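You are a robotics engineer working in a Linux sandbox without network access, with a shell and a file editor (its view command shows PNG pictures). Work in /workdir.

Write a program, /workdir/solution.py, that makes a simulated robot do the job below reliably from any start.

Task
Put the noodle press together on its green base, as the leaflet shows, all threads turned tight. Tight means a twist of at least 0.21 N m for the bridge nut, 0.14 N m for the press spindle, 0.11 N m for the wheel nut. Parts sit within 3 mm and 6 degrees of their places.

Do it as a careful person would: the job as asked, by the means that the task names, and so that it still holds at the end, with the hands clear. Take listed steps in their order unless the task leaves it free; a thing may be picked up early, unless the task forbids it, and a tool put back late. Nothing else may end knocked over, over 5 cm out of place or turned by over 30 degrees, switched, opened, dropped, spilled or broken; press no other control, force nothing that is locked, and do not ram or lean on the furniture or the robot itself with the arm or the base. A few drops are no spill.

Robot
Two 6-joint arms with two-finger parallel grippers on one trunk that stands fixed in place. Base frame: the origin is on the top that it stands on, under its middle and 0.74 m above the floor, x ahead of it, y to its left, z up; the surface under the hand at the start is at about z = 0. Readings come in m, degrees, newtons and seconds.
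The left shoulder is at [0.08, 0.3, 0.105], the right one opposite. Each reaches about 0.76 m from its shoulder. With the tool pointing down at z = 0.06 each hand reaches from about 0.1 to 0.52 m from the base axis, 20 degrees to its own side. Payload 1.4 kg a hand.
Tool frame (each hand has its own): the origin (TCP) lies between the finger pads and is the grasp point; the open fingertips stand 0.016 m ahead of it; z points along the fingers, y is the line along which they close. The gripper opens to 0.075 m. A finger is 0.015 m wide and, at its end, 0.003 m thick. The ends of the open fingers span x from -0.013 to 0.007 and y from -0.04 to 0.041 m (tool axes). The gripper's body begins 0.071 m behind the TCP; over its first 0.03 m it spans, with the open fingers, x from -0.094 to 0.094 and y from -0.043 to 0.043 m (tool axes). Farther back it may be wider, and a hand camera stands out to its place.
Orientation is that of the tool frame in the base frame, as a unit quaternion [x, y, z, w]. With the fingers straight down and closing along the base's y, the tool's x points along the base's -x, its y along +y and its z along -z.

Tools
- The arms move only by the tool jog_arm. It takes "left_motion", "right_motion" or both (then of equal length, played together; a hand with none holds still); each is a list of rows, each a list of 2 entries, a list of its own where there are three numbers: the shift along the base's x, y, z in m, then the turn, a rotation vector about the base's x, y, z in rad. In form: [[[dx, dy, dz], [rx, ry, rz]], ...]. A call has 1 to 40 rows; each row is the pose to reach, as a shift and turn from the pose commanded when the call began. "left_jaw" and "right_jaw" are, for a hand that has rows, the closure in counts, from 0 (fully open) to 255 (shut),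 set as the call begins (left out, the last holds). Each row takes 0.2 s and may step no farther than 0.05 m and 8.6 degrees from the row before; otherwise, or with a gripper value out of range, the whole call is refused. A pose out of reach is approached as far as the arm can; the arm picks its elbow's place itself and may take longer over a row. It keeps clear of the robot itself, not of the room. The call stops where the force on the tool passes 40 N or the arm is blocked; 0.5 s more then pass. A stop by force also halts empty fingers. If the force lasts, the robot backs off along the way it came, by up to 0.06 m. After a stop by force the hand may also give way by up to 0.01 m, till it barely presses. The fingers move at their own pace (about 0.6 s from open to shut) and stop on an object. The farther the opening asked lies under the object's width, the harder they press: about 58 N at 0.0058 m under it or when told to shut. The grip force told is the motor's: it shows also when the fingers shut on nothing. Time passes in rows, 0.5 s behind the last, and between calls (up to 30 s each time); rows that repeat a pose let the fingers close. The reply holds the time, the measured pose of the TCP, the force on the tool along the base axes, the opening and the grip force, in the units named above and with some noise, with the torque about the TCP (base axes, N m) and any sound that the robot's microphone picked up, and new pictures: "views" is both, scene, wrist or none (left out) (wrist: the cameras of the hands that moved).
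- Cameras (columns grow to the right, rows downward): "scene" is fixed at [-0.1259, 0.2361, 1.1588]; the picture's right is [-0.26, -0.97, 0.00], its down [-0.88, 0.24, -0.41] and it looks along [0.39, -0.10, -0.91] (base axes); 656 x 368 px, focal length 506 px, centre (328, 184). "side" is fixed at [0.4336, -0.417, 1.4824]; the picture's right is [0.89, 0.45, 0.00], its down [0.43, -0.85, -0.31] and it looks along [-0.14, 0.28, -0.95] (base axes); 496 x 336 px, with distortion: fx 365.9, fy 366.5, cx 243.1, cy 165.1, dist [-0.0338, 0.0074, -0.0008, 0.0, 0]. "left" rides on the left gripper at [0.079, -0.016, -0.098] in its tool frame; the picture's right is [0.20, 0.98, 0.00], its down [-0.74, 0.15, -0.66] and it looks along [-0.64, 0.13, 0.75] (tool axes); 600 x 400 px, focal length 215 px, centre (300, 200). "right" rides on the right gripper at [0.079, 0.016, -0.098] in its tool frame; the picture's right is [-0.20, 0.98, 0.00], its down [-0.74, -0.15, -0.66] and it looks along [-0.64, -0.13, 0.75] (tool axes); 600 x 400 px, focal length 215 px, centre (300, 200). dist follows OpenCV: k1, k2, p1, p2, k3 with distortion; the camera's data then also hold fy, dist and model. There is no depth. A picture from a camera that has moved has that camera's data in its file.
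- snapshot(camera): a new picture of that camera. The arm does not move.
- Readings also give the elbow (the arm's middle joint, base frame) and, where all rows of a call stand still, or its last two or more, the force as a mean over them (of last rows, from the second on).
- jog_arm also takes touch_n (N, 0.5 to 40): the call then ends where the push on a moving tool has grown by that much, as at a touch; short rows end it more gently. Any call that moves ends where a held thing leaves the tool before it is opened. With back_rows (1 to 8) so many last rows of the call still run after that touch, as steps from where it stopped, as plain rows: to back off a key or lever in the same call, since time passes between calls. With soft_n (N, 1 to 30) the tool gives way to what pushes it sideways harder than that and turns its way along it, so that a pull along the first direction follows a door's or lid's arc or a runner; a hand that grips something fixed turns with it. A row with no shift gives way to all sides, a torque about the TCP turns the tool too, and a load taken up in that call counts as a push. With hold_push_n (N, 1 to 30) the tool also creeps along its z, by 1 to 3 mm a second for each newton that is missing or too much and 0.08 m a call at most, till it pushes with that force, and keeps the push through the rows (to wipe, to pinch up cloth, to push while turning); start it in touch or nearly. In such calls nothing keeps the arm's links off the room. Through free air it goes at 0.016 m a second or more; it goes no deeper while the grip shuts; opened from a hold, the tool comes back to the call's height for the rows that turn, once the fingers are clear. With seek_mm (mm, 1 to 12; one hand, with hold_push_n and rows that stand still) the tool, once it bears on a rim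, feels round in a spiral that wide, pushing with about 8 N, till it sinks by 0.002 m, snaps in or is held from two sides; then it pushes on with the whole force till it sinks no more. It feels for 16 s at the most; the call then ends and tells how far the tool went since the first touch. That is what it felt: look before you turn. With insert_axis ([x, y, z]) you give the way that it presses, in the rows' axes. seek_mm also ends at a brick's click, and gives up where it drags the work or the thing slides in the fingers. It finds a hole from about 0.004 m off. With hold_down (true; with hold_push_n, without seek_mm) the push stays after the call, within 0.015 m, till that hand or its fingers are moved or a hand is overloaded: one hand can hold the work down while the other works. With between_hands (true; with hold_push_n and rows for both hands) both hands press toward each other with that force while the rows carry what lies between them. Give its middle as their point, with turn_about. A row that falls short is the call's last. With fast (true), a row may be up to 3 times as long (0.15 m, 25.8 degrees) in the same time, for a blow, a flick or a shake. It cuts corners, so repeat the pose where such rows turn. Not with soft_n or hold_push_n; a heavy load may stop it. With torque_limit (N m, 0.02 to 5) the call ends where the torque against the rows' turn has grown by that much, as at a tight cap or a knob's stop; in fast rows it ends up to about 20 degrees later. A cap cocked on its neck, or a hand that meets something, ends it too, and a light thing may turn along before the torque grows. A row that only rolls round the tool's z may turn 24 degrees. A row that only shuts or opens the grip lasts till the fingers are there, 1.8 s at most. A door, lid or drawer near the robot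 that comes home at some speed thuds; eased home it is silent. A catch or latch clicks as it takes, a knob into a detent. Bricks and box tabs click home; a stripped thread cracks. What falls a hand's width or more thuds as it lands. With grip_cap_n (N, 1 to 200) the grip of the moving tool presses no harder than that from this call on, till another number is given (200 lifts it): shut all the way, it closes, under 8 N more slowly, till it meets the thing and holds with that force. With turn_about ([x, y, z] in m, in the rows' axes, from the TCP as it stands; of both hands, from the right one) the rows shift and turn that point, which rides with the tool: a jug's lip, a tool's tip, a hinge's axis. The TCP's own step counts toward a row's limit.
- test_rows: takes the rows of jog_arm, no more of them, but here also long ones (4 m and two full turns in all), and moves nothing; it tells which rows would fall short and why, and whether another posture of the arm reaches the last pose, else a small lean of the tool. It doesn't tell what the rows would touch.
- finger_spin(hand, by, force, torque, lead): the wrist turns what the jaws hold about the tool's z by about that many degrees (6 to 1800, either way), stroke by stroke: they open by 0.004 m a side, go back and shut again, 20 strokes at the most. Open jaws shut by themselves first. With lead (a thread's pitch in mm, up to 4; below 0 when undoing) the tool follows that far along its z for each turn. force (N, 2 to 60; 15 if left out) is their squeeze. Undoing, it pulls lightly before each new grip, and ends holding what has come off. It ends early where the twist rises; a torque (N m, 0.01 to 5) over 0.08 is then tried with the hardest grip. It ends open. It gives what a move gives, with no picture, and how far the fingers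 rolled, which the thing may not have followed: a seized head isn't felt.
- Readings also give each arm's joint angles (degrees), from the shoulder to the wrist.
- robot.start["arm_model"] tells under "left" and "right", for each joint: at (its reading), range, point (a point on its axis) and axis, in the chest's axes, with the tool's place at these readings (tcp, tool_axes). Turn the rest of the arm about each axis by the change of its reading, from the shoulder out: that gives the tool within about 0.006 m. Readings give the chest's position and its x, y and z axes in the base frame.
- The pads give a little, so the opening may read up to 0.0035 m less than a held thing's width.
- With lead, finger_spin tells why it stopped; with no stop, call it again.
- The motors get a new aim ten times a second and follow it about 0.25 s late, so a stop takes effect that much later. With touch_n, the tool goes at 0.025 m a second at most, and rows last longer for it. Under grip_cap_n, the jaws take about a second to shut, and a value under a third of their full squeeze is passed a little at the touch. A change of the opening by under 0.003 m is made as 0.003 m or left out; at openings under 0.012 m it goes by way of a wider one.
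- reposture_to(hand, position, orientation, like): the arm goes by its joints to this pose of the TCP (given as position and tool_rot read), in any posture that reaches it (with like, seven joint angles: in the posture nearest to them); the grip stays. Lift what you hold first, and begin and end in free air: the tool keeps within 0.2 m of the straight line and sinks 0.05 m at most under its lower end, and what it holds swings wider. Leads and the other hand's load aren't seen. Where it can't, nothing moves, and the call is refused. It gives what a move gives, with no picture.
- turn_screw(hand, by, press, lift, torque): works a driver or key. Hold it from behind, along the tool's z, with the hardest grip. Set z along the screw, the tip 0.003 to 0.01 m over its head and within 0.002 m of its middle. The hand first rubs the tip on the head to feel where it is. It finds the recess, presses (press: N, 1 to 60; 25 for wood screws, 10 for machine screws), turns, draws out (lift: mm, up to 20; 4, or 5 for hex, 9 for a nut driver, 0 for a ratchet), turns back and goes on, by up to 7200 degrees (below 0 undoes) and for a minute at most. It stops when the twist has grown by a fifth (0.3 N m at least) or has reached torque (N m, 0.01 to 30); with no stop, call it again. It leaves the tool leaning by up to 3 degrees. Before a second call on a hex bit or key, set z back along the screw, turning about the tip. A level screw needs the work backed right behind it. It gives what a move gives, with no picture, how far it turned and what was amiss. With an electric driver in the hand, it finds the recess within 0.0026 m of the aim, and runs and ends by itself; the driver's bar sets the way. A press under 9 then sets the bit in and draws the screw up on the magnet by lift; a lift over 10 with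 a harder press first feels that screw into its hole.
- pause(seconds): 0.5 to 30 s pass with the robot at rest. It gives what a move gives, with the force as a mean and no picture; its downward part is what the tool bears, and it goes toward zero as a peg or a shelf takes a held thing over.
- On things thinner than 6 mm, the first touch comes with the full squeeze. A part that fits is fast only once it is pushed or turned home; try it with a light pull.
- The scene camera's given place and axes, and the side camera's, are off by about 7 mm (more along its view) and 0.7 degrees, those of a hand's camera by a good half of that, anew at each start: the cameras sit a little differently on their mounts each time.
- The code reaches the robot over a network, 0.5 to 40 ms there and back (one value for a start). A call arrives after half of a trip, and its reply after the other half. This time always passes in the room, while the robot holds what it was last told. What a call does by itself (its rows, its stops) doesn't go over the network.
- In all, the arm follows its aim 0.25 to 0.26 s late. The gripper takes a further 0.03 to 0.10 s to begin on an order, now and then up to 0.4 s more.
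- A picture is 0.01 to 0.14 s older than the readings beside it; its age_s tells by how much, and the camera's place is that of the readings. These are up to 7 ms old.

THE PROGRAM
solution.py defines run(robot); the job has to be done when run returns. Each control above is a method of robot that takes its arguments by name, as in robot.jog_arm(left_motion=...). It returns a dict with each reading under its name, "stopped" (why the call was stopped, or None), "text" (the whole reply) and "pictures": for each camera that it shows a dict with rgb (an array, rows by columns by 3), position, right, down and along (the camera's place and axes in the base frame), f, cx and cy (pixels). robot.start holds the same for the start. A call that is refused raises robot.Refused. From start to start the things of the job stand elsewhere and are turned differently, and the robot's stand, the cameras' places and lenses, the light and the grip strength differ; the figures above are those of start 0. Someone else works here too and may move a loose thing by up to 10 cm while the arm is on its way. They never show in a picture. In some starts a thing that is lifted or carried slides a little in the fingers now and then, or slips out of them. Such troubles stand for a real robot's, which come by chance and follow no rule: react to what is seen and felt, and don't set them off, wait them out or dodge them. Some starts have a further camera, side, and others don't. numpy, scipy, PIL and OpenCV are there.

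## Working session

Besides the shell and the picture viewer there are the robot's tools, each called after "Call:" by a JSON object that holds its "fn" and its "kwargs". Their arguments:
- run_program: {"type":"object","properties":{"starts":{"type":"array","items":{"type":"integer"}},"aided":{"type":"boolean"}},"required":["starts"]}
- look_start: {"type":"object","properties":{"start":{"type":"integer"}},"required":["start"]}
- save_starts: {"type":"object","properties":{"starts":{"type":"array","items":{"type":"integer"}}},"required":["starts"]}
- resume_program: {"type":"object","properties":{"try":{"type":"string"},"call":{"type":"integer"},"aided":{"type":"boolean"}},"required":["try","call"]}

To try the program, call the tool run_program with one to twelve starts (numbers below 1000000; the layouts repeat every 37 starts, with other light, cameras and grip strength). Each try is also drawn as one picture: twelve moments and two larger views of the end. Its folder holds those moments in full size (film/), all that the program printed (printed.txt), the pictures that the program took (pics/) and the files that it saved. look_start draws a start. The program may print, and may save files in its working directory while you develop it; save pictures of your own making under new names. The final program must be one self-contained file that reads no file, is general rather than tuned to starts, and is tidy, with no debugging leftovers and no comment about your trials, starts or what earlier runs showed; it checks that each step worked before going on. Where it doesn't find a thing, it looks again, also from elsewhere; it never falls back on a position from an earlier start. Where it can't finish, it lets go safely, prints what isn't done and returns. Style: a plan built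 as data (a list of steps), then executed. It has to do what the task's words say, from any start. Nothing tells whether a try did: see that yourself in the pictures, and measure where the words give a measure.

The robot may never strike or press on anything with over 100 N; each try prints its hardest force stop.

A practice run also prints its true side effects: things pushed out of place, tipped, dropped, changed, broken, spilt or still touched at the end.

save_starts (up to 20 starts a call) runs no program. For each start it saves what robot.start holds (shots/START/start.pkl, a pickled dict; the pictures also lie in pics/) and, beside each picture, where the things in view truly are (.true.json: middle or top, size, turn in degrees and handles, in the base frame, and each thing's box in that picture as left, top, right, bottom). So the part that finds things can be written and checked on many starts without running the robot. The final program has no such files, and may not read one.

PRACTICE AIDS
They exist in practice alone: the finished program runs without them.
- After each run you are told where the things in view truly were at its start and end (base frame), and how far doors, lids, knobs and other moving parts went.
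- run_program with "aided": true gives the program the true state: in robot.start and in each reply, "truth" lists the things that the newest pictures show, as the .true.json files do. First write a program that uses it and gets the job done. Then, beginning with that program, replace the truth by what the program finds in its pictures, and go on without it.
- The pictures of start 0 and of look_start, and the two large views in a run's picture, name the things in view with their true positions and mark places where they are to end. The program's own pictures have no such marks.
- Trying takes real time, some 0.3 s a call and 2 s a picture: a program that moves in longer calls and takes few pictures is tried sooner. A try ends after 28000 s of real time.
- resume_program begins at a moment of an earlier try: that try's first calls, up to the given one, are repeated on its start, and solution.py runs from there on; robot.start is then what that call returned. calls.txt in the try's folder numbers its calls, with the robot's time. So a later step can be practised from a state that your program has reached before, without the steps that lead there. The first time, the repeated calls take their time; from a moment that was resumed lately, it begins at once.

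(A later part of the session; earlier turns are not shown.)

```bash
cd /workdir && cat src/40_find.py
```

```text
# ---------------------------------------------------------------- finding things

Sighting = namedtuple("Sighting", "view kind pixel point pose overlap")
STOCK = {"base": 1, "barrel yoke": 1, "press bridge": 1, "hand wheel": 1, "dough barrel": 1, "noodle die": 1,
         "wooden plunger": 1, "wooden block": 1, "tall pillar": 2, "short pillar": 2, "wheel nut": 1,
         "bridge nut": 2, "thrust pad": 1, "noodle sieve": 1, "drip pan": 1, "press spindle": 1}
LYING = {"press spindle"}
TUMBLING = {"short pillar", "tall pillar", "noodle die", "dough barrel", "wooden plunger", "thrust pad", "bridge nut", "wheel nut"}
# Openings that tell one end of a thing from the other: their radius, and whether they are in its top.
MARKS = {"wooden plunger": (0.0105, True), "bridge nut": (0.004, False), "wheel nut": (0.0035, False)}


def paints_of(kind):
    return frozenset(piece.colour for piece in SHAPES[kind]) - UNPAINTED


def piece_corners(piece):
    angles = np.arange(16) * np.pi / 8
    rim = (np.array([(1, 1), (1, -1), (-1, 1), (-1, -1)]) * piece.half if piece.half
           else piece.radius * np.c_[np.cos(angles), np.sin(angles)]) + [piece.x, 0]
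    return np.vstack([np.c_[rim, np.full(len(rim), height)] for height in (piece.low, piece.high)])


@lru_cache(None)
def corners_of(kind):
    """Points that span a thing's painted pieces."""
    return np.vstack([piece_corners(piece) for piece in SHAPES[kind] if piece.colour in paints_of(kind)])


def blobs(view, paints):
    """Convex outlines of the patches of some colours that the view shows whole."""
    smooth = cv2.GaussianBlur(view.rgb, (0, 0), 0.7)
    mask = ((sum(likeness(colour, smooth) for colour in paints) > 0.5) & (view.open > 1.5)).astype(np.uint8)
    mask = cv2.morphologyEx(mask, cv2.MORPH_CLOSE, np.ones((3, 3), np.uint8))
    outlines = []
    for contour in cv2.findContours(mask, cv2.RETR_EXTERNAL, cv2.CHAIN_APPROX_NONE)[0]:
        if cv2.contourArea(contour) > 12 and view.is_open(contour[:, 0], 2.9).mean() > 0.85:
            outlines.append(cv2.convexHull(np.float32(contour + [[0.5, -0.4], [-0.4, 0.5], [1.4, 0.5], [0.5, 1.4]]).reshape(-1, 2)))
    return outlines


def centroid(outline):
    moments = cv2.moments(outline)
    return np.array([moments["m10"], moments["m01"]]) / max(moments["m00"], 1e-9)


def on_plane(camera, rays, height):
    """Where rays (camera's frame) meet a level plane."""
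    rays = rays @ np.swapaxes(camera[..., :3, :3], -1, -2)
    eye = camera[..., None, :3, 3]
    return eye + rays * ((height - eye[..., 2]) / np.minimum(rays[..., 2], -1e-3))[..., None]


@lru_cache(None)
def attitudes(kind):
    """The ways to rest on the table, centred on the origin: upright and on the side."""
    piece = max(SHAPES[kind], key=lambda piece: piece.half[1] if piece.half else piece.radius)
    heights = np.array([height_of(kind) / 2, piece.half[1] if piece.half else piece.radius])
    return shift(z=heights) @ turn(0, np.array([0, 90]) * DEG) @ shift(z=-heights[0])


def explain(view, camera, outline, kind):
    """The sighting that takes a patch for a thing which stands on the table, if it can be there."""
    corners, pixel = corners_of(kind), centroid(outline)
    height = corners[:, 2].max() / 2
    spot = on_plane(camera, view.rays(pixel[None]), height)[0]
    if length(spot[:2] - [0.35, 0]) > 0.9 or length(spot - camera[:3, 3]) > 3 * camera[2, 3]:
        return None
    pose = shift(*spot[:2])
    if has_heading(kind, pose):
        _, sides, angle = cv2.minAreaRect(np.float32(on_plane(camera, view.rays(outline[:, 0]), height)[:, :2]))
        pose = pose @ turn(2, (angle + 90 * (sides[0] < sides[1])) * DEG)
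    for _ in range(2):
        drawn = cv2.convexHull(np.float32(view.project(carry(inverse(camera) @ pose, corners))))
        pose[:3, 3] += spot - on_plane(camera, view.rays(centroid(drawn)[None]), height)[0]
    shared = cv2.intersectConvexConvex(outline, drawn)[0]
    overlap = shared / (cv2.contourArea(outline) + cv2.contourArea(drawn) - shared)
    return Sighting(view, kind, pixel, carry(inverse(pose), spot[None])[0], pose, overlap)


def sightings(world, view, kinds, least_overlap):
    """Every way to explain one of the view's patches as a thing standing on the table."""
    camera = world.camera_at(view)[0]
    found = [explain(view, camera, outline, kind) for paints in dict.fromkeys(filter(None, map(paints_of, kinds)))
             for outline, kind in product(blobs(view, paints), kinds) if paints_of(kind) == paints]
    return [sighting for sighting in found if sighting and sighting.overlap > least_overlap]


def guess_wrist(world, hand, own, others):
    """Sets an arm's errors to the wrist offsets under which the sightings agree best."""
    offsets = np.mgrid[-10:10.1:1.0, -7:7.1:1.0, -10.5:10.6:1.5].reshape(3, -1).T * DEG
    doubt = arm_doubt(hand)
    errors = offsets @ np.linalg.solve(doubt[3:6, 3:6], doubt[3:6])
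    cameras = {view: true_links(hand, view.stances[hand].q, errors)[-1] @ world.mount(hand)
               for view in {sighting.view for sighting in own}}
    spots = [on_plane(cameras[s.view], s.view.rays(s.pixel[None]), s.point[2])[:, 0] for s in own]
    spots += [carry(s.pose, s.point[None]) for s in others]
    score = -0.1 * ((offsets / ARM_SPREAD[3:6]) ** 2).sum(1)
    for (i, first), (j, second) in product(enumerate(own), enumerate(own + others)):
        if i < j and first.kind == second.kind and first.view is not second.view:
            score += first.overlap * second.overlap / (1 + (length(spots[i] - spots[j]) / 0.015) ** 2)
    world.belief.mean[world.belief.index["arm", hand]] = errors[score.argmax()]


def agreeing_groups(found, radius):
    """Groups of sightings of one thing, the best first; a patch counts only once."""
    groups = []
    while found:
        spots, kinds = np.array([s.pose[:2, 3] for s in found]), np.array([s.kind for s in found])
        closeness = np.maximum(1 - (length(spots[:, None] - spots) / radius) ** 2, 0) * (kinds[:, None] == kinds)
        best = closeness[np.argmax(closeness @ np.array([s.overlap for s in found]) ** 4)]
        groups.append([s for s, close in zip(found, best) if close > 0])
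        used = {(s.view, tuple(s.pixel)) for s in groups[-1]}
        found = [s for s in found if (s.view, tuple(s.pixel)) not in used]
    return groups


def missing(world, kind):
    return sum(thing.kind == kind for thing in world.things) < STOCK[kind]


def has_room(world, kind, pose, but=None):
    """Whether a thing with this pose would be on the table and clear of the others."""
    if not missing(world, "base") and length(pose[:2, 3].clip(*table_bounds(world)) - pose[:2, 3]) > 0.03:
        return False
    return all(piece_distance(piece, middle_of(kind, inverse(world.pose(thing)) @ pose)) > 0.008
               and not (piece.bore and length((world.pose(thing) - pose)[:3, 3]) < 0.02)
               for thing in world.present if thing is not but for piece in SHAPES[thing.kind])


def has_heading(kind, pose):
    return SHAPES[kind][0].half or abs(pose[2, 2]) < 0.5


def resting_spread(kind, pose, millimetres, degrees):
    return spread_of([millimetres, millimetres, 0.05], [0.03, 0.03, degrees if has_heading(kind, pose) else 0.03])


def map_table(world, views):
    """Calibrates the arms and finds the coloured things, all from a round of views."""
    for hand in SIDE:
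        world.fit_mount([view for view in views if view.camera == hand])
    start = world.belief.mean.copy()
    found = {view: sightings(world, view, STOCK, 0.55) for view in views}
    trusted = set(world.mounts) - set(SIDE)
    for hand in 2 * sorted(SIDE, key=lambda hand: -sum(len(found[view]) for view in views if view.camera == hand)):
        guess_wrist(world, hand, [s for view in views if view.camera == hand for s in found[view]],
                    [s for view in views if view.camera in trusted - {hand} for s in found[view]])
        found.update({view: sightings(world, view, STOCK, 0.62) for view in views if view.camera == hand})
        trusted.add(hand)
    matches = []
    groups = agreeing_groups([s for view in views for s in found[view]], 0.03)
    for group in sorted(groups, key=lambda group: colour_of(group[0].kind) != "green"):
        kind = group[0].kind
        if len(group) >= 3 and missing(world, kind) and has_room(world, kind, group[0].pose):
            pose = max(group, key=lambda s: s.overlap).pose
            thing = world.add(kind, pose, resting_spread(kind, pose, 30, 4))
            matches += [Match(s.view, thing, np.tile(s.point, (2, 1)), np.eye(2), s.pixel, np.full(2, 0.04)) for s in group]
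    prior = world.prior()
    prior[0][:len(start)] = start
    world.adjust(prior, matches, 5.0)
    world.fit(views, prior=prior)


def backward(pose):
    """The base's frame, turned so that its x points to the back of the table."""
    return pose @ turn(2, np.pi / 2 * np.sign(pose[0, 1]))


def find_leaflet(world, views, base):
    """The leaflet leans behind the base; it is where the views show dense print."""
    behind = backward(world.pose(base))
    back, aside, yaw = np.mgrid[0.15:0.31:0.008, -0.16:0.161:0.01, -16:16.1:2].reshape(3, -1)
    poses = behind @ shift(back, aside, 0.004) @ turn(2, yaw * DEG) @ turn(1, -60 * DEG)
    face = [(up, side, 0) for up in (0.03, 0.1, 0.17, 0.24) for side in (-0.185, -0.09, 0, 0.09, 0.185)]
    frame = [(-0.02, side, 0) for _, side, _ in face[:5]] + [(up, side, 0) for up, _, _ in face[::5] for side in (-0.23, 0.23)]
    score = 0.0
    for view in views:
        grey = view.rgb.mean(2)
        ink = cv2.morphologyEx(grey, cv2.MORPH_BLACKHAT, np.ones((7, 7), np.uint8)) > 0.2
        ink = cv2.morphologyEx(np.float32(ink), cv2.MORPH_CLOSE, np.ones((15, 15), np.uint8))
        pixels = view.project(carry(inverse(world.camera_at(view)[0]) @ poses, np.array(face + frame)))
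        shown = view.is_open(pixels)
        score = score + ((sample(cv2.GaussianBlur(ink, (0, 0), 3), pixels) - 0.3) * shown) @ np.r_[np.ones(len(face)), -np.ones(len(frame))]
    return world.add("leaflet", poses[score.argmax()], spread_of(1, 1))


GRID = 2 * MM


def table_bounds(world):
    """The least and the greatest x and y of the table, in whose middle the base stands."""
    return world.pose(world.the("base"))[:2, 3] + [(-0.4, -0.64), (0.45, 0.64)]


def floor_height(world, spots):
    """How high what lies at these spots (x, y) rests: on the table or on the base's plate."""
    plate, base = SHAPES["base"][0], world.pose(world.the("base"))
    return plate.high * (np.abs((spots - base[:2, 3]) @ base[:2, :2]) < plate.half).all(-1)


def unexplained(world, view, camera, kind):
    """Pixels that may show a lost thing: not the gripper or a known thing nor, for bare steel, anything colourful."""
    rgb, painted = cv2.blur(view.rgb, (5, 5)), bool(paints_of(kind))
    taken = np.uint8((rgb.min(2) < 0.72 * rgb.max(2)) & (not painted) | (view.open < 2))
    for thing in world.present:
        for piece in SHAPES[thing.kind]:
            corners = carry(inverse(camera) @ world.thing_at(thing, view.stances)[0], piece_corners(piece))
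            if (corners[:, 2] > 0.02).any() and not (painted and piece is SHAPES["base"][0] and piece.colour != colour_of(kind)):
                cv2.fillConvexPoly(taken, cv2.convexHull(np.int32(view.project(corners[corners[:, 2] > 0.02]))), 1)
    return np.float32(1 - cv2.dilate(taken, np.ones((3, 3) if painted else (7, 7), np.uint8)))


def telltale(colour, view, pixels):
    """What gives a material away at a grid of pixels: bright ridges, edges or its paint.

    An edge is a complex number whose angle is twice that of its normal.
    """
    if colour == "rim":
        raised = cv2.morphologyEx(cv2.GaussianBlur(view.rgb.mean(2), (0, 0), 0.6), cv2.MORPH_TOPHAT, np.ones((5, 5), np.uint8))
        return sample(raised**2 / (raised**2 + 0.05**2), pixels)
    if colour == "steel":
        slopes = np.gradient(cv2.GaussianBlur(sample(view.rgb.mean(2), pixels), (0, 0), 0.6))
        slope = slopes[0] + 1j * slopes[1]
        return slope**2 / (np.abs(slope) ** 2 + 0.04**2)
    return likeness(colour, sample(cv2.GaussianBlur(view.rgb, (0, 0), 0.7), pixels))


def level_map(world, views, spots, kind):
    """What gives a kind of thing away, averaged over the views on a grid of spots."""
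    total, weights = 0.0, 1.0
    for view in views:
        camera = world.camera_at(view)[0]
        seen = carry(inverse(camera), spots)
        pixels = view.project(seen)
        coarse = spots[::4, ::4]
        hidden = balls_hide(world.robot_balls(view), camera[:3, 3], coarse.reshape(-1, 3)).reshape(coarse.shape[:2])
        weight = (sample(unexplained(world, view, camera, kind), pixels) * cv2.resize(np.float32(~hidden), spots.shape[1::-1])
                  * (seen[..., 2] > 0.02) * (view.focal[0] / 200) * camera[2, 3] ** 2 / length(seen) ** 3)
        total, weights = total + weight * telltale(colour_of(kind), view, pixels), weights + weight
    return total / weights


def template(kind, pose, height):
    """The pattern that a thing with this pose leaves on a level map at that height."""
    cells = int(bounding_ball(kind)[1] / GRID) + 10
    x, y = np.mgrid[-cells:cells + 1, -cells:cells + 1] * GRID
    if colour_of(kind) == "rim":
        off = (np.hypot(x, y) - (SHAPES[kind][0].radius + SHAPES[kind][0].bore) / 2) / (2.5 * MM)
        ring = (1 - off**2) * np.exp(-off**2 / 2)
        return ring / ring.clip(0).sum()
    local = carry(inverse(pose), np.dstack([x, y, 0 * x + height]))
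    away = np.min([piece_distance(piece, local) for piece in SHAPES[kind]], 0)
    inside = ramp(away, GRID / 2, -GRID / 2)
    if colour_of(kind) == "steel":
        slopes = np.gradient(cv2.GaussianBlur(inside, (0, 0), 0.8))
        edge = (slopes[0] + 1j * slopes[1]) ** 2
        return (edge - gaussian_filter(edge, 8)) / np.abs(edge).sum()
    border = (away < 0.008 + min(height, SHAPES[kind][0].radius) / 2) - inside
    return gaussian_filter(inside / inside.sum() - 0.6 * border / border.sum(), 0.3 * SHAPES[kind][0].radius / GRID)


def likely_poses(world, views, kind, attitude, middle, reach, count):
    """The likeliest poses of a thing that rests in this attitude within reach of a place."""
    bounds = table_bounds(world)
    low, high = (middle.clip(*bounds) + [[-reach], [reach]]).clip(*bounds)
    x, y = np.mgrid[low[0]:high[0]:GRID, low[1]:high[1]:GRID]
    z, height = floor_height(world, np.dstack([x, y])), middle_of(kind, attitude)[2] * (2 if colour_of(kind) == "rim" else 1)
    levels = (0.4, 1.6) if paints_of(kind) and not has_heading(kind, attitude) else [1]
    field = sum(level_map(world, views, np.dstack([x, y, z + level * height]), kind) for level in levels)
    poses = turn(2, np.arange(24 if has_heading(kind, attitude) else 1) * 15 * DEG) @ attitude
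    scores = np.array([sum(cv2.filter2D(np.float32(part(field)), -1, part(pattern).copy()) for part in (np.real, np.imag))
                       for pattern in (template(kind, pose, height) for pose in poses)])
    squat = attitude[2, 2] < 0.5 and 1.2 * height < height_of(kind) < 2.5 * height
    best, guesses = scores.max(0), []
    for _ in range(count):
        cell = np.unravel_index(best.argmax(), best.shape)
        pose = poses[scores[:, cell[0], cell[1]].argmax()]
        guesses += [shift(x[cell], y[cell], z[cell]) @ turn(2, yaw * DEG) @ pose for yaw in range(0, 180, 45 if squat else 180)]
        if kind in LYING:
            guesses.append(end_for_end(kind, guesses[-1]))
        best[np.hypot(x - x[cell], y - y[cell]) < 0.04] = -np.inf
    return guesses


def align_spokes(world, views, wheel):
    """Turns the wheel's frame so that a spoke lies along its x."""
    angles, wave = np.arange(120) * 3 * DEG, 0
    ring = np.c_[np.cos(angles), np.sin(angles), 0 * angles + 0.25] * 26 * MM
    for view in views:
        seen = carry(inverse(world.camera_at(view)[0]) @ world.thing_at(wheel, view.stances)[0], ring)
        pixels = view.project(seen)
        red = likeness("red", sample(view.rgb, pixels[None]))[0]
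        wave += ((red - 0.4) * view.is_open(pixels) * np.exp(6j * angles) / length(seen) ** 2).sum()
    wheel.anchor = wheel.anchor @ turn(2, np.angle(wave) / 6)


def end_for_end(kind, pose):
    """The pose of a thing that takes the same room the other way round."""
    piece = max(SHAPES[kind], key=lambda piece: piece.radius)
    return pose @ shift(z=piece.low + piece.high if kind in LYING else height_of(kind)) @ turn(1, np.pi)


def mark_vote(world, view, thing):
    """How strongly a view speaks for (above 0) or against the thing's opening being at the end where it is believed."""
    (radius, on_top), top = MARKS[thing.kind], height_of(thing.kind)
    seen = inverse(world.camera_at(view)[0]) @ world.pose(thing)
    eye = inverse(seen)[:3, 3]
    sees_top, angles = eye[2] > top / 2, np.arange(24) * 15 * DEG
    end = sees_top * top * UP
    rings = np.array([radius - 0.002, radius + 0.002])[:, None, None] * np.c_[np.cos(angles), np.sin(angles), 0 * angles]
    pixels = view.project(carry(seen, (end + rings).reshape(-1, 3))).reshape(2, -1, 2)
    shown = view.is_open(pixels).all(0)
    if shown.mean() < 0.6:
        return 0.0
    inner, outer = sample(cv2.GaussianBlur(view.rgb.mean(2), (0, 0), 0.8), pixels[:, shown])
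    contrast = (np.abs(outer - inner) / (outer + 0.05)).mean()
    weight = ramp(abs(unit(eye - end)[2]), 0.35, 0.8) / length(eye - end) ** 2
    return np.clip(np.log(contrast / 0.12), -1, 1) * (weight if sees_top == on_top else -weight)


def settle_attitude(world, views, thing):
    """Tells from close views whether a round thing is propped up on something, and which end of it is which."""
    kind, pose = thing.kind, world.pose(thing)
    if len(SHAPES[kind]) > 1:
        world.try_poses(views, thing, [pose, end_for_end(kind, pose)], spread_of([2, 2, 1], [1.5, 1.5, 4]), 0)
    support = world.supports(world.fit(views, [thing])).get(thing, 1)
    world.try_poses(views, thing, [world.pose(thing)], spread_of(5, 8), support + 0.12)
    if kind in MARKS and sum(mark_vote(world, view, thing) for view in views) < 0:
        world.put(thing, end_for_end(kind, world.pose(thing)), resting_spread(kind, pose, 1.5, 2))


NEARBY, ANYWHERE = 0.14, 2.0


def least_support(kind):
    """The support from which a thing counts as found; bare steel shows poorly against the table."""
    return 0.35 if colour_of(kind) == "steel" else 0.5


def locate(world, views, thing, reach, to_beat, tumbled=False, ruled_out=(), hunches=()):
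    """Seeks a thing in the views, within reach of where it was; tells whether it is found."""
    kind, last = thing.kind, middle_of(thing.kind, world.pose(thing))[:2]
    search = partial(likely_poses, world, views, kind, middle=last, reach=reach + 0.06)
    groups = agreeing_groups([s for view in views for s in sightings(world, view, [kind], 0.55)], 0.02)
    guesses = [max(group, key=lambda s: s.overlap).pose for group in groups if has_room(world, kind, group[0].pose, thing)][:6]
    if not paints_of(kind):
        guesses = search(attitudes(kind)[int(kind in LYING)], count=12)
    elif tumbled and kind in TUMBLING:
        guesses += [pose for attitude in attitudes(kind) for pose in search(attitude, count=2 if hunches else 4)]
    else:
        guesses += search(attitudes(kind)[0], count=2 if reach < ANYWHERE else 6)
    guesses = [pose for pose in [*guesses, *hunches]
               if length(middle_of(kind, pose)[:2] - last) < reach and has_room(world, kind, pose, thing)
               and all(length(middle_of(kind, pose) - place) > 0.025 for place in ruled_out)][:26 if tumbled else 12]
    doubt = max(2.5, 0.15 * bounding_ball(kind)[1] / MM * (tumbled and kind in TUMBLING))
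    if not world.try_poses(views, thing, guesses, spread_of([doubt, doubt, 0.05], [0.03, 0.03, 5]), to_beat):
        return False
    thing.lost = False
    return True


def take_stock(world, views):
    """Seeks the things that are missing, and those whose outlines fit poorly; tells whether all are known then."""
    for kind in STOCK:
        while missing(world, kind):
            world.lose(world.add(kind, np.eye(4), spread_of(1, 1)))
    supports = world.supports(world.fit(views))
    for thing in world.things:
        support, lost = supports.get(thing, 0), thing.lost
        if thing.kind in STOCK and thing.kind != "base" and support < least_support(thing.kind) + 0.1:
            thing.lost = True
            thing.lost = not locate(world, views, thing, ANYWHERE, max(support + 0.1, least_support(thing.kind))) and lost
    return len(world.present) == len(world.things)


def follow_base(world, near_views, overviews):
    """Seeks the base anew, and moves with it all that is fitted; tells how far its ends have gone."""
    base, fitted = world.the("base"), [thing for thing in world.present if thing.fitted]
    was, views = world.pose(base), near_views + overviews
    for thing in fitted:
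        thing.lost = True
    guesses = [was] + [s.pose for view in views for s in sightings(world, view, ["base"], 0.45)]
    guesses = [pose @ turn(2, np.pi * (pose[:, 0] @ was[:, 0] < 0)) for pose in guesses if length((pose - was)[:3, 3]) < NEARBY]
    support = world.supports(world.fit(views, [base])).get(base, 0)
    shifted = world.try_poses(views, base, guesses, resting_spread("base", was, 12, 4), max(support + 0.15, 0.4))
    for thing in fitted:
        thing.lost = False
        if shifted:
            world.put(thing, world.pose(base) @ inverse(was) @ world.pose(thing), spread_of(1, 0.5), base)
    return length(carry(world.pose(base), corners_of("base")) - carry(was, corners_of("base"))).max()
```

```bash
cd /workdir && cat src/60_plan.py
```

```text
# ---------------------------------------------------------------- choosing hand and grip

Hold = namedtuple("Hold", "pose width opening merit pinched")
Transfer = namedtuple("Transfer", "hand hold spin goal towed", defaults=[False])


def holds(width, opening, low, tilts, radius=0.0, azimuths=(0,), merit=0.0, flat=False):
    """Ways to hold a thing (mm, degrees), with the best tilt first.

    The fingertips reach down to low.  They close on the thing's axis, or on a wall at that radius.
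    """
    found = []
    for (rank, tilt), azimuth, side in product(enumerate(tilts), azimuths, (1, -1) if radius else (1,)):
        tool = turn(1, np.pi - tilt * DEG) @ shift(z=-6 * MM)
        depth = -carry(tool, FINGER[2:5] * MM)[:, 2].min()
        middle = turn(2, azimuth * DEG) @ shift(0, side * radius * MM, low * MM + depth)
        pinched = carry(middle, np.array([(0, 0, 1), (0, 0, -1), (1, 0, 0), (-1, 0, 0)][:4 if flat or radius else 2]) * 8 * MM)
        found.append(Hold(middle @ tool, width * MM, opening * MM, merit - 0.08 * rank, pinched))
    return found


def hooks(x, y, z, tilts, azimuths, rolls):
    """Ways to put the lowest point of the shut fingertips on a point of a thing (mm, degrees)."""
    return [Hold(shift(x * MM, y * MM, z * MM) @ turn(2, azimuth * DEG) @ turn(1, np.pi - tilt * DEG) @ turn(2, roll * DEG)
                 @ shift(-7 * MM * np.cos(roll * DEG), 0, -13.5 * MM), 0.0, 0.0, 0.0, None)
            for tilt, azimuth, roll in product(tilts, azimuths, rolls)]


def slanted(straight, height, slants):
    """Holds that lean toward one finger's side, about a point of the thing's axis (mm, degrees)."""
    return [hold._replace(pose=shift(z=height * MM) @ turn(0, slant * DEG) @ shift(z=-height * MM) @ hold.pose)
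            for hold, slant in product(straight, slants)]


@lru_cache(None)
def flank_holds(kind, tilts=(48, -42, 58, -56, 138, -132, 124, -120, 90, -90), play=12):
    """Ways to hold a round thing across its axis that keep the fingertips off the table however it rests."""
    width, top, found = HOLDS[kind][0].width, height_of(kind), []
    half = np.array([width / 2, 0, top / 2])
    for tilt, share in product(tilts, (0.5, 0.25, 0.75)[:3 if top > 0.04 else 1]):
        tool = shift(z=share * top) @ turn(1, np.pi - tilt * DEG) @ shift(z=-6 * MM)
        ahead = np.sign(tool[:3, 2].round(3))
        too_far = ((carry(tool, FINGER[2:5] * MM) - half * UP) * ahead).max(0) - half + 3.5 * MM
        found.append(Hold(shift(*-ahead * too_far.clip(0)) @ tool, width, min(width + play * MM, FULL_OPENING),
                          -abs(share - 0.5), (share * top + np.array([[8], [-8]]) * MM) * UP))
    return found


def fallen_holds(kind):
    """Ways to hold a round thing that has fallen over: across its axis or, if it is short, from end to end."""
    top = height_of(kind)
    middle = shift(z=top / 2) @ turn(0, np.array([90, -90]) * DEG) @ shift(z=-max(6 * MM, 0.018 - HOLDS[kind][0].width / 2))
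    pinched = np.array([(1, 0, 0), (-1, 0, 0), (0, 1, 0), (0, -1, 0)]) * 8 * MM + top / 2 * UP
    return flank_holds(kind) + [Hold(pose, top, top + 0.012, -0.3, pinched) for pose in middle if top + 0.012 < FULL_OPENING]


def lying_tows(kind):
    """Ways to grip a slender lying thing at a slant, from far off."""
    if height_of(kind) < 1.5 * HOLDS[kind][0].width:
        return []
    return [tow for hold in flank_holds(kind, (55, -55, 48, -48, 125, -125, 132, -132), 36)[::3]
            for tow in slanted([hold], height_of(kind) / 2 / MM, (25, -25, 42, -42))]


HOLDS = {
    "drip pan": holds(2.4, 18, 6, (15, 0, 30, -15, 45), radius=50.4),
    "noodle sieve": holds(2.6, 18, 15, (15, 0, 30, -15, 45), radius=46),
    "short pillar": holds(23, 40, 34, (61, 58, 64, 40, 20, 0, -20)),
    "tall pillar": holds(23, 40, 48, (45, 55, 35, 65, 20, 0, -20)),
    "barrel yoke": holds(67, 75, 2.5, (30, 40, 20, 0, -20), azimuths=(42, -42, 0)),
    "noodle die": holds(54.6, 68, 6.5, (15, 30, 0, 45, -20)),
    "dough barrel": holds(53, 72, 28, (30, 45, 15, 0, 55, -20)),
    "wooden plunger": holds(40, 58, 63, (35, 45, 25, 60, 10, -10)),
    "thrust pad": holds(19.4, 34, 9.5, (30, 40, 20, 50, 0, -20)),
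    "press bridge": holds(30, 48, 3, (30, 40, 20, 0, -20), flat=True)
    + holds(26, 44, 16, (30, 40, 50, 20, 0), azimuths=(30, 60, 90, -30, -60), merit=-0.4),
    "bridge nut": holds(28, 44, 4, (42, 35, 46, 25, 0, -20)),
    "press spindle": holds(26, 42, 31, (65, 55, 75, 45, 90, 35, 105, -60, -45, -75, -90, 120, 132)),
    "hand wheel": holds(9.5, 22, 2.5, (35, 42, 25, 0, -20), radius=40.7),
    "wheel nut": holds(24, 40, 3, (42, 35, 46, 25, 0, -20)),
}
# Ways to drag a thing that is out of reach of the holds: by a hole, by the rim, or gripped at a slant.
TOWS = {
    "barrel yoke": hooks(-ROD_X, 0, 7, (40, 44), range(-90, 91, 15), [0]),
    "press bridge": hooks(-ROD_X, 0, 11, (40, 44), range(-90, 91, 15), [0]),
    "hand wheel": hooks(-21, -12, 7, (46, 52, 58), (10, 20, 30, 40, 50), (90, -90)),
    "bridge nut": slanted(holds(28, 42, 9, (-20, 0, -32)), 12, (16, -16)),
    "wheel nut": slanted(holds(24, 38, 8, (-20, 0, -32)), 10, (16, -16)),
}
FOLDS = {"barrel yoke": 2, "press bridge": 2, "hand wheel": 6}
PARK = np.array([50, -25, 92, 70, 0, 0]) * DEG


def mirrored(hand, q):
    """A posture given for the left arm, for either arm."""
    return q * [SIDE[hand], 1, 1, 1, SIDE[hand], SIDE[hand]]


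def hover(kind):
    """How far over its grip a hand is clear of a thing's top."""
    return max(0.05, 0.8 * height_of(kind))


def lift_for(world, thing):
    """How far a thing must go straight up to be free, also of a rod that it sits on."""
    pose = inverse(world.pose(world.the("base"))) @ world.pose(thing)
    rods = carry(inverse(pose), np.array([(x * MM, 0, pose[2, 3] + 0.005) for x in (ROD_X, -ROD_X)]))
    on_rod = piece_distance(SHAPES[thing.kind][0], rods).min() < 0.006
    return max(hover(thing.kind), on_rod * (0.225 - pose[2, 3]))


def symmetries(kind, steps=36):
    count = FOLDS.get(kind, steps)
    return turn(2, np.arange(count) * 2 * np.pi / count)


def comfort(space, tools, rise, turning=False, slant=0.3):
    """How well the tool takes each pose and moves straight up from it, with a liking for much room and a straight wrist.

    Poses at which the fingers' line of closing slants more than allowed are out of the question.
    So is turning with the wrist bent almost square, where its axes line up.
    """
    ease = np.where(np.abs(tools[..., 2, 1]) < slant, 1.0, 0.0)
    if turning:
        ease *= np.abs(space.joints(tools)[..., 4]) < 72 * DEG
    for height in np.roll(np.linspace(0, rise, int(rise / 0.04) + 2), 1):
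        ease[ease > 0] = np.minimum(ease[ease > 0], space.ease(shift(z=height) @ tools[ease > 0]))
    q = space.joints(shift(z=0.02) @ tools[ease > 0])
    balls = np.hstack([place_balls(shift(*-arm_root(hand)[:2]) @ tools[ease > 0], HAND_HULL) for hand in SIDE])
    from_foot = (piece_distance(SHAPES["foot plate"][0], balls) - balls[..., 3]).min(-1)
    ease[ease > 0] += 0.7 + ramp(from_foot, -0.05, 0.04) + 10 * space.room(q) - 0.25 * q[:, 4] ** 2 - 0.05 * q[:, 5] ** 2
    return np.where(ease > 0, ease, -np.inf)


class Chooser:
    """Works out who takes a thing how, and whether it must be set down on the way."""

    def __init__(self, world, thing, spent=()):
        kind, upright = thing.kind, world.pose(thing)[2, 2] > 0.7
        self.world, self.thing, self.spent, self.fallen = world, thing, spent, kind in TUMBLING and not upright
        self.options = list(product(SIDE, fallen_holds(kind) if self.fallen else HOLDS[kind]))
        self.tows = TOWS.get(kind, []) if upright else lying_tows(kind)
        self.space = lru_cache(None)(lambda hand, opening: Space(world, hand, opening, None, [thing], mirrored(OTHER[hand], PARK)))
        self.spots, self.merits = self.free_spots(self.fallen or kind in LYING)
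        self.leaving = lru_cache(None)(lambda i: self.rate_leaving(self.options[i], self.spots))
        self.taking = lru_cache(None)(lambda i: self.rate_spots(self.options[i], self.spots))

    def rate(self, option, poses, rise, spins=None, turning=False):
        """The comfort of a hand and hold, for poses of the thing and each of its symmetries."""
        hand, hold = option
        tools = poses[..., None, :, :] @ (symmetries(self.thing.kind) if spins is None else spins) @ hold.pose
        return comfort(self.space(hand, hold.opening), tools, rise, turning, 0.3 if self.thing.holder else 0.15) + hold.merit / 2

    def free_spots(self, lying):
        """Poses on the table with room round them, where the thing hasn't been yet; and how good each is."""
        kind, now = self.thing.kind, self.world.pose(self.thing)
        yaws = np.arange(0, 360 / FOLDS.get(kind, 1), 30) if kind in FOLDS or lying else [0]
        x, y, yaw = np.array(list(product(np.arange(0.14, 0.56, 0.04), np.arange(-0.56, 0.57, 0.04), yaws))).T
        spots = shift(x, y) @ turn(2, yaw * DEG) @ attitudes(kind)[int(lying)]
        room = self.room_at(spots)
        free = (room > 0.014) & (np.abs((inverse(self.world.pose(self.world.the("base"))) @ spots)[:, :2, 3]) < [0.55, 0.33]).all(1)
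        for place in self.spent:
            free &= np.hypot(x - place[0], y - place[1]) > 0.03
        return spots[free], 30 * np.minimum(room[free] - 0.03, 0) - length((spots[free] - now)[:, :2, 3])

    def raised(self, option, spots):
        """Where to let go over spots of one attitude: a hand that leans far can't bring a squat thing all the way down."""
        tools = spots.reshape(-1, 1, 4, 4)[:1] @ symmetries(None) @ option[1].pose
        balls = place_balls(tools, np.vstack([PALM_BALLS, CAMERA_BALLS]))
        lowest = (balls[..., 2] - balls[..., 3]).min(-1).max(initial=-np.inf)
        squat = self.thing.kind in TUMBLING and height_of(self.thing.kind) < 0.025
        return shift(z=np.clip(0.008 - lowest, 0, 0.018 if squat else 0.003)) @ spots

    def rate_spots(self, option, spots):
        return self.rate(option, spots, hover(self.thing.kind), symmetries(self.thing.kind, 12)).max(1)

    def rate_leaving(self, option, spots):
        """How well a hand and hold suit leaving the thing at each spot."""
        raised = self.raised(option, spots)
        return self.rate_spots(option, raised) - 60 * (raised - spots)[:, 2, 3]

    def room_at(self, poses):
        """How far the thing would be from all others at each pose."""
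        points, obstacles = carry(poses, body_balls(self.thing.kind)[::2, :3]), self.space("left", 0.0).obstacles
        return np.min([piece_distance(piece._replace(bore=0), carry(into, points)).min(-1)
                       for pieces, into in obstacles for piece in pieces], 0)

    def choose(self, goal, rise, turning, allowed):
        """The next transfer, if there is one: to the goal (then its own goal is None), or to a spot on the table."""
        now, spins = self.world.pose(self.thing), symmetries(self.thing.kind)
        takes = np.array([self.rate(option, now, lift_for(self.world, self.thing)) for option in self.options])
        put, ends = self.rate_standing() if self.fallen else (self.rate_goal(goal, rise, turning), [None] * len(takes))
        while takes.max() > 0 and put.max() > 0:
            take = takes.max(1)
            best = (take + put).argmax()
            weakest = min(take[best], put[best])
            relay = weakest < min(1.5, take.max() - 0.3, put.max() - 0.3) and self.relay(take, put, weakest + 0.3)
            if weakest < 0 and not relay:
                break
            best, spot = relay or (best, ends[best])
            (hand, hold), spin = self.options[best], takes[best].argmax()
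            if allowed(hand, now @ spins[spin] @ hold.pose):
                return Transfer(hand, hold, spins[spin], spot)
            takes[best, spin] = -np.inf
        if put.max() < 0:
            raise Trouble("neither hand can reach its place")
        return self.tow(now, spins, allowed) or self.roll(now, allowed)

    def easiest(self, tows, now, spins, allowed):
        """The hand, hold and spin with which the thing is best dragged, if there are any."""
        backed, options = shift(z=np.array([[0], [-hover(self.thing.kind)]])), list(product(SIDE, tows))
        eases = [self.space(hand, hold.opening).ease(now @ spins @ hold.pose @ backed).min(0) for hand, hold in options]
        for ease, ((hand, hold), spin) in sorted(zip(np.ravel(eases), product(options, spins)), key=lambda pair: -pair[0]):
            if ease > 0 and allowed(hand, now @ spin @ hold.pose):
                return hand, hold, spin
        return None, None, None

    def roll(self, now, allowed):
        """A transfer that strokes over the thing's top, so that it rolls or slides toward more room or better reach."""
        kind, middle = self.thing.kind, middle_of(self.thing.kind, now)
        half = carry(now, body_balls(kind)[:, :3])[:, 2].max() - middle[2]
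        lying = abs(now[2, 2]) < 0.7
        ways = unit(np.cross(UP, now[:3, 2])) * [[1], [-1]] if lying else symmetries(None, 12)[:, :3, 0]
        awkward = np.min([np.abs(length((middle + 0.025 * ways - arm_root(hand))[:, :2]) - 0.33) for hand in SIDE], 0)
        way = ways[np.argmax(np.minimum(self.room_at(shift(*0.025 * ways.T) @ now), 0.025) - 0.5 * awkward * (awkward > 0.15))]
        top = inverse(now) @ shift(*middle + half * (UP - 0.4 * way))
        strokes = [hold._replace(pose=top @ hold.pose) for hold in hooks(0, 0, 0, (10, 30, 50), range(0, 360, 20), (0, 90, -90))]
        hand, hold, spin = self.easiest(strokes, now, symmetries(None, 1), allowed)
        return hand and Transfer(hand, hold, spin, shift(*way * (0.02 + half)) @ now, True)

    def tow(self, now, spins, allowed):
        """A transfer that drags the thing toward where an arm works best, as far as the way is clear."""
        hand, hold, spin = self.easiest(self.tows, now, spins, allowed)
        if not hand:
            return None
        inward, aside = (working_pose(hand) - now)[:3, 3], np.arange(-60, 61, 15)[:, None] * DEG
        heading, way = np.arctan2(inward[1], inward[0]) + aside, np.arange(0, 0.125, 0.01)
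        poses = shift(way * np.cos(heading), way * np.sin(heading)) @ now
        clear = ((self.room_at(poses) > min(self.room_at(now) - MM, 0.016))
                 & (self.space(hand, hold.opening).ease(poses @ spin @ hold.pose) > 0))
        gain = np.cumprod(clear, 1) * way * np.cos(aside)
        return Transfer(hand, hold, spin, poses.reshape(-1, 4, 4)[gain.argmax()], True)

    def rate_goal(self, goal, rise, turning):
        """How well each option suits a goal, at which the thing may have to be turned."""
        spins = symmetries(None if turning else self.thing.kind)
        rates = np.array([self.rate(option, goal, rise, spins, turning) for option in self.options])
        strokes = (rates > 0).sum(1) * 10
        return rates.max(1) + (np.where(strokes >= 70, (strokes - 110) / 60, -np.inf) if turning else 0)

    def rate_standing(self):
        """How well each option suits standing the thing up on the table, and at which spot."""
        spots, merit = self.free_spots(False)
        merit -= 1.5 * length(spots[:, :2, 3] - [0.3, 0])
        spots, merit = spots[np.argsort(-merit)[:50]], -np.sort(-merit)[:50]
        rates = np.array([self.rate_leaving(option, spots) + merit for option in self.options])
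        ends = [self.raised(option, spot) for option, spot in zip(self.options, spots[rates.argmax(1)])]
        return np.where(rates.max(1) > -np.inf, rates.max(1).clip(0.1), -np.inf), ends

    def relay(self, take, put, to_beat):
        """The option and spot for a change of grip, if its weakest part beats that rate."""
        first, second = self.by_spots(take, self.leaving), self.by_spots(put, self.taking)
        weakest = np.minimum(first.max(0), second.max(0))
        total = np.where(weakest > to_beat, first.max(0) + second.max(0) + weakest + self.merits, -np.inf)
        if total.max(initial=-np.inf) == -np.inf:
            return None
        best = first[:, total.argmax()].argmax()
        return best, self.raised(self.options[best], self.spots[total.argmax()])

    def by_spots(self, rates, at_spots):
        """For the best options of each hand, how good a transfer is that has its other end at each spot."""
        table = np.full((len(rates), len(self.spots)), -np.inf)
        for hand in SIDE:
            for i in [i for i in np.argsort(-rates) if rates[i] > 0 and self.options[i][0] == hand][:4]:
                table[i] = 0.8 * np.minimum(at_spots(i), rates[i]) + 0.1 * (at_spots(i) + rates[i])
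        return table

    def spot_for(self, hand, hold):
        """A spot at which to set the thing down as it is held now; near the middle, either hand can take it again."""
        held = hand, hold._replace(pose=inverse(self.world.local(self.thing)))
        for lying in [True] if self.thing.kind in LYING else [False, True]:
            spots, merit = self.free_spots(lying)
            merit += self.rate_leaving(held, spots) - 2 * length(spots[:, :2, 3] - [0.3, 0])
            if merit.max(initial=-np.inf) > -np.inf:
                return self.raised(held, spots[merit.argmax()])
        raise BadGrip("there is no spot to set it down at")


@lru_cache(None)
def stock_postures():
    low, high = np.array([[-100, -60, 35, -30, -72, -110], [130, 50, 150, 82, 72, 110]]) * DEG
    return np.random.default_rng(0).uniform(low, high, (30000, 6))


def viewpoint(world, space, point, distance, elevation, across=None):
    """A posture from which a hand's camera sees the point well, if possible across a direction."""
    q = mirrored(space.hand, stock_postures())
    cameras = tool_pose(space.hand, q + space.error[:6]) @ world.mount(space.hand)
    seen, back = carry(inverse(cameras), point[None])[:, 0], cameras[:, :3, 3] - point
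    merit = -10 * np.abs(length(back) - distance) - 2.5 * np.abs(np.arcsin(unit(back)[:, 2]) - elevation)
    merit -= 0.6 * joint_travel(q - world.stances[space.hand].q)
    if across is not None:
        merit += 2.5 * np.abs(np.cross(unit(back * [1, 1, 0]), unit(across * [1, 1, 0]))[:, 2])
    framed = (np.abs(seen[:, 0]) < 0.85 * seen[:, 2]) & (np.abs(seen[:, 1] + 0.5 * seen[:, 2]) < 0.2 * seen[:, 2])
    ranked = np.flatnonzero(framed)[np.argsort(-merit[framed])]
    ranked = ranked[space.room(q[ranked]) > 0.03][:60]
    if not len(ranked):
        raise Trouble("there is no place to look from")
    targets = point + np.array(list(product((-0.012, 0.012), (-0.012, 0.012), (0, 0.02))))
    for i in ranked:
        eye = cameras[i, :3, 3]
        hidden = balls_hide(space.robot, eye, targets + 0.06 * unit(back[i]))
        for pieces, into in space.obstacles:
            local = carry(into, np.vstack([eye, targets + 0.04 * unit(back[i])]))
            hidden |= np.any([piece_entry(piece, local[0], local[1:]) < 1 for piece in pieces], 0)
        merit[i] -= 4 * hidden.mean()
    return q[ranked[merit[ranked].argmax()]]
```

```bash
cd /workdir && sed -n 1,75p src/20_shapes.py; cd dev; python lk.py 0.8 3 036.110:437 441 450
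```

```text
# ---------------------------------------------------------------- the things

Piece = namedtuple("Piece", "colour x half radius low high bevel bore")


def tube(colour, radius, low, high, bevel=0.8, bore=0.0, x=0.0):
    """A round piece about the z axis; sizes in mm."""
    return Piece(colour, x * MM, None, radius * MM, low * MM, high * MM, bevel * MM, bore * MM)


def slab(colour, half_x, half_y, low, high, bevel=0.8, x=0.0):
    return Piece(colour, x * MM, (half_x * MM, half_y * MM), 0.0, low * MM, high * MM, bevel * MM, 0.0)


def holes(height):
    """The mouths of the two holes for the rods."""
    return [tube("hole", 4.85, height, height + 0.1, 0, x=x) for x in (ROD_X, -ROD_X)]


ROD_X = 82.3
SHAPES = {
    "base": [slab("green", 109.6, 69.5, 4, 17.6, 2.5), tube("green", 56, 16, 22, bore=53),
             tube("steel", 3.95, 18, 211.5, 2, x=ROD_X), tube("steel", 3.95, 18, 211.5, 2, x=-ROD_X)],
    "drip pan": [tube("rim", 51.9, 0, 16, bore=49.5)],
    "noodle sieve": [tube("rim", 47.5, 0, 25.5, bore=44.9)],
    "short pillar": [tube("dark", 11.62, 0, 54.8, 0.5)],
    "tall pillar": [tube("dark", 11.62, 0, 99.6, 0.5)],
    "barrel yoke": [slab("green", 96.95, 14.95, 0, 9.4, 0.2), tube("green", 34.7, 0, 10, 0.5, bore=21),
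                    tube("green", 32.6, 8, 15.8, 1.4, bore=28), *holes(9.45)],
    "noodle die": [tube("brass", 27.4, 0, 13.7, 1.3)],
    "dough barrel": [tube("brass", 23.9, 0, 15, 1.2), tube("brass", 25.25, 12, 58, 0.2), tube("brass", 27.2, 54, 60, 0.3)],
    "wooden plunger": [tube("wood", 20.25, 0, 78.5, 1.4)],
    "thrust pad": [tube("brass", 9.6, 0, 17.6, 1.5)],
    "press bridge": [slab("green", 96.95, 14.95, 0, 13.4, 0.2), tube("brass", 13.1, 12.8, 23.5, 0.5), *holes(13.45)],
    "bridge nut": [tube("brass", 14, 0, 19.9, 1.9)],
    "press spindle": [tube("steel", 4.8, 0, 32), tube("steel", 12.9, 29.5, 49, 1.3), tube("steel", 6.8, 47, 57.5),
                      tube("steel", 2.9, 56, 71)],
    "hand wheel": [tube("red", 45.5, 0, 11.6, 4.3, bore=36)],
    "wheel nut": [tube("dark", 11.8, 0, 15.8, 2.3)],
    "wooden block": [tube("wood", 27.7, 0, 36, 0.5)],
    "leaflet": [slab("", 152, 215, -5, 3, x=150), slab("", 60, 215, -160, 0, x=80)],
    "wall": [slab("", 50, 900, 0, 900, x=520)],
    "foot plate": [slab("", 37, 101, 0, 18)],
    "mast foot": [tube("", 57, 0, 90)],
}


def colour_of(kind):
    """The main colour of a kind; things without one are only obstacles."""
    return SHAPES[kind][0].colour


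# Outline of the left gripper as its camera sees it (tool frame, mm; the right one is its mirror
# image).  The key tells which way a line slides as the jaws open.
GRIPPER_OUTLINE = {
    1: [[(-27.9, 20.6, -70.2), (7.4, 22.4, -69.55), (8.2, 21.5, -50.6), (8.3, 6.2, -15.1), (7.8, 1.6, 13.0)],
        [(6.9, -0.4, 13.5), (-5.9, -1.2, 9.7), (-50.0, 1.2, -42.2)],
        [(8.1, -24.0, -65.1), (7.7, -34.0, -65.2)], [(4.0, -35.5, -65.8), (-8.0, -35.5, -65.8)]],
    -1: [[(7.8, -1.6, 13.0), (8.3, -6.2, -15.1), (8.3, -23.3, -56.1), (8.3, -23.3, -63.7), (-24.0, -23.1, -63.8)],
         [(-50.0, -1.2, -42.2), (-5.9, 1.2, 9.7), (6.9, 0.4, 13.5)]],
    0: [[(0.6, -3.0, -71.55), (0.8, -26.0, -71.6)]],
}
# Convex blocks of the gripper that hide things from its camera: (slide, corners).
FINGER = np.array([(8.3, 23.3, -70), (8.3, 23.3, -53), (8, 1.6, 13.5), (7, 0, 13.5), (-6, -1, 10), (-70, 0, -66),
                   (8.3, 0, -70), (-70, 23, -70)])
GRIPPER_BLOCKS = [(1, FINGER), (-1, FINGER * [1, -1, 1]),
                  (1, np.array([(x, y, z) for x in (-25, 8.3) for y in (-35.5, 23) for z in (-72, -65)])),
                  (0, np.array([(x, y, z) for x in (-80, 0.8) for y in (-42, 42) for z in (-105, -71.5)]))]


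def on_gripper(hand, points, slide, opening):
    """Points of the tables above in the tool's frame."""
    return (np.asarray(points) * MM + [0, slide * opening / 2, 0]) * [1, SIDE[hand], 1]
```

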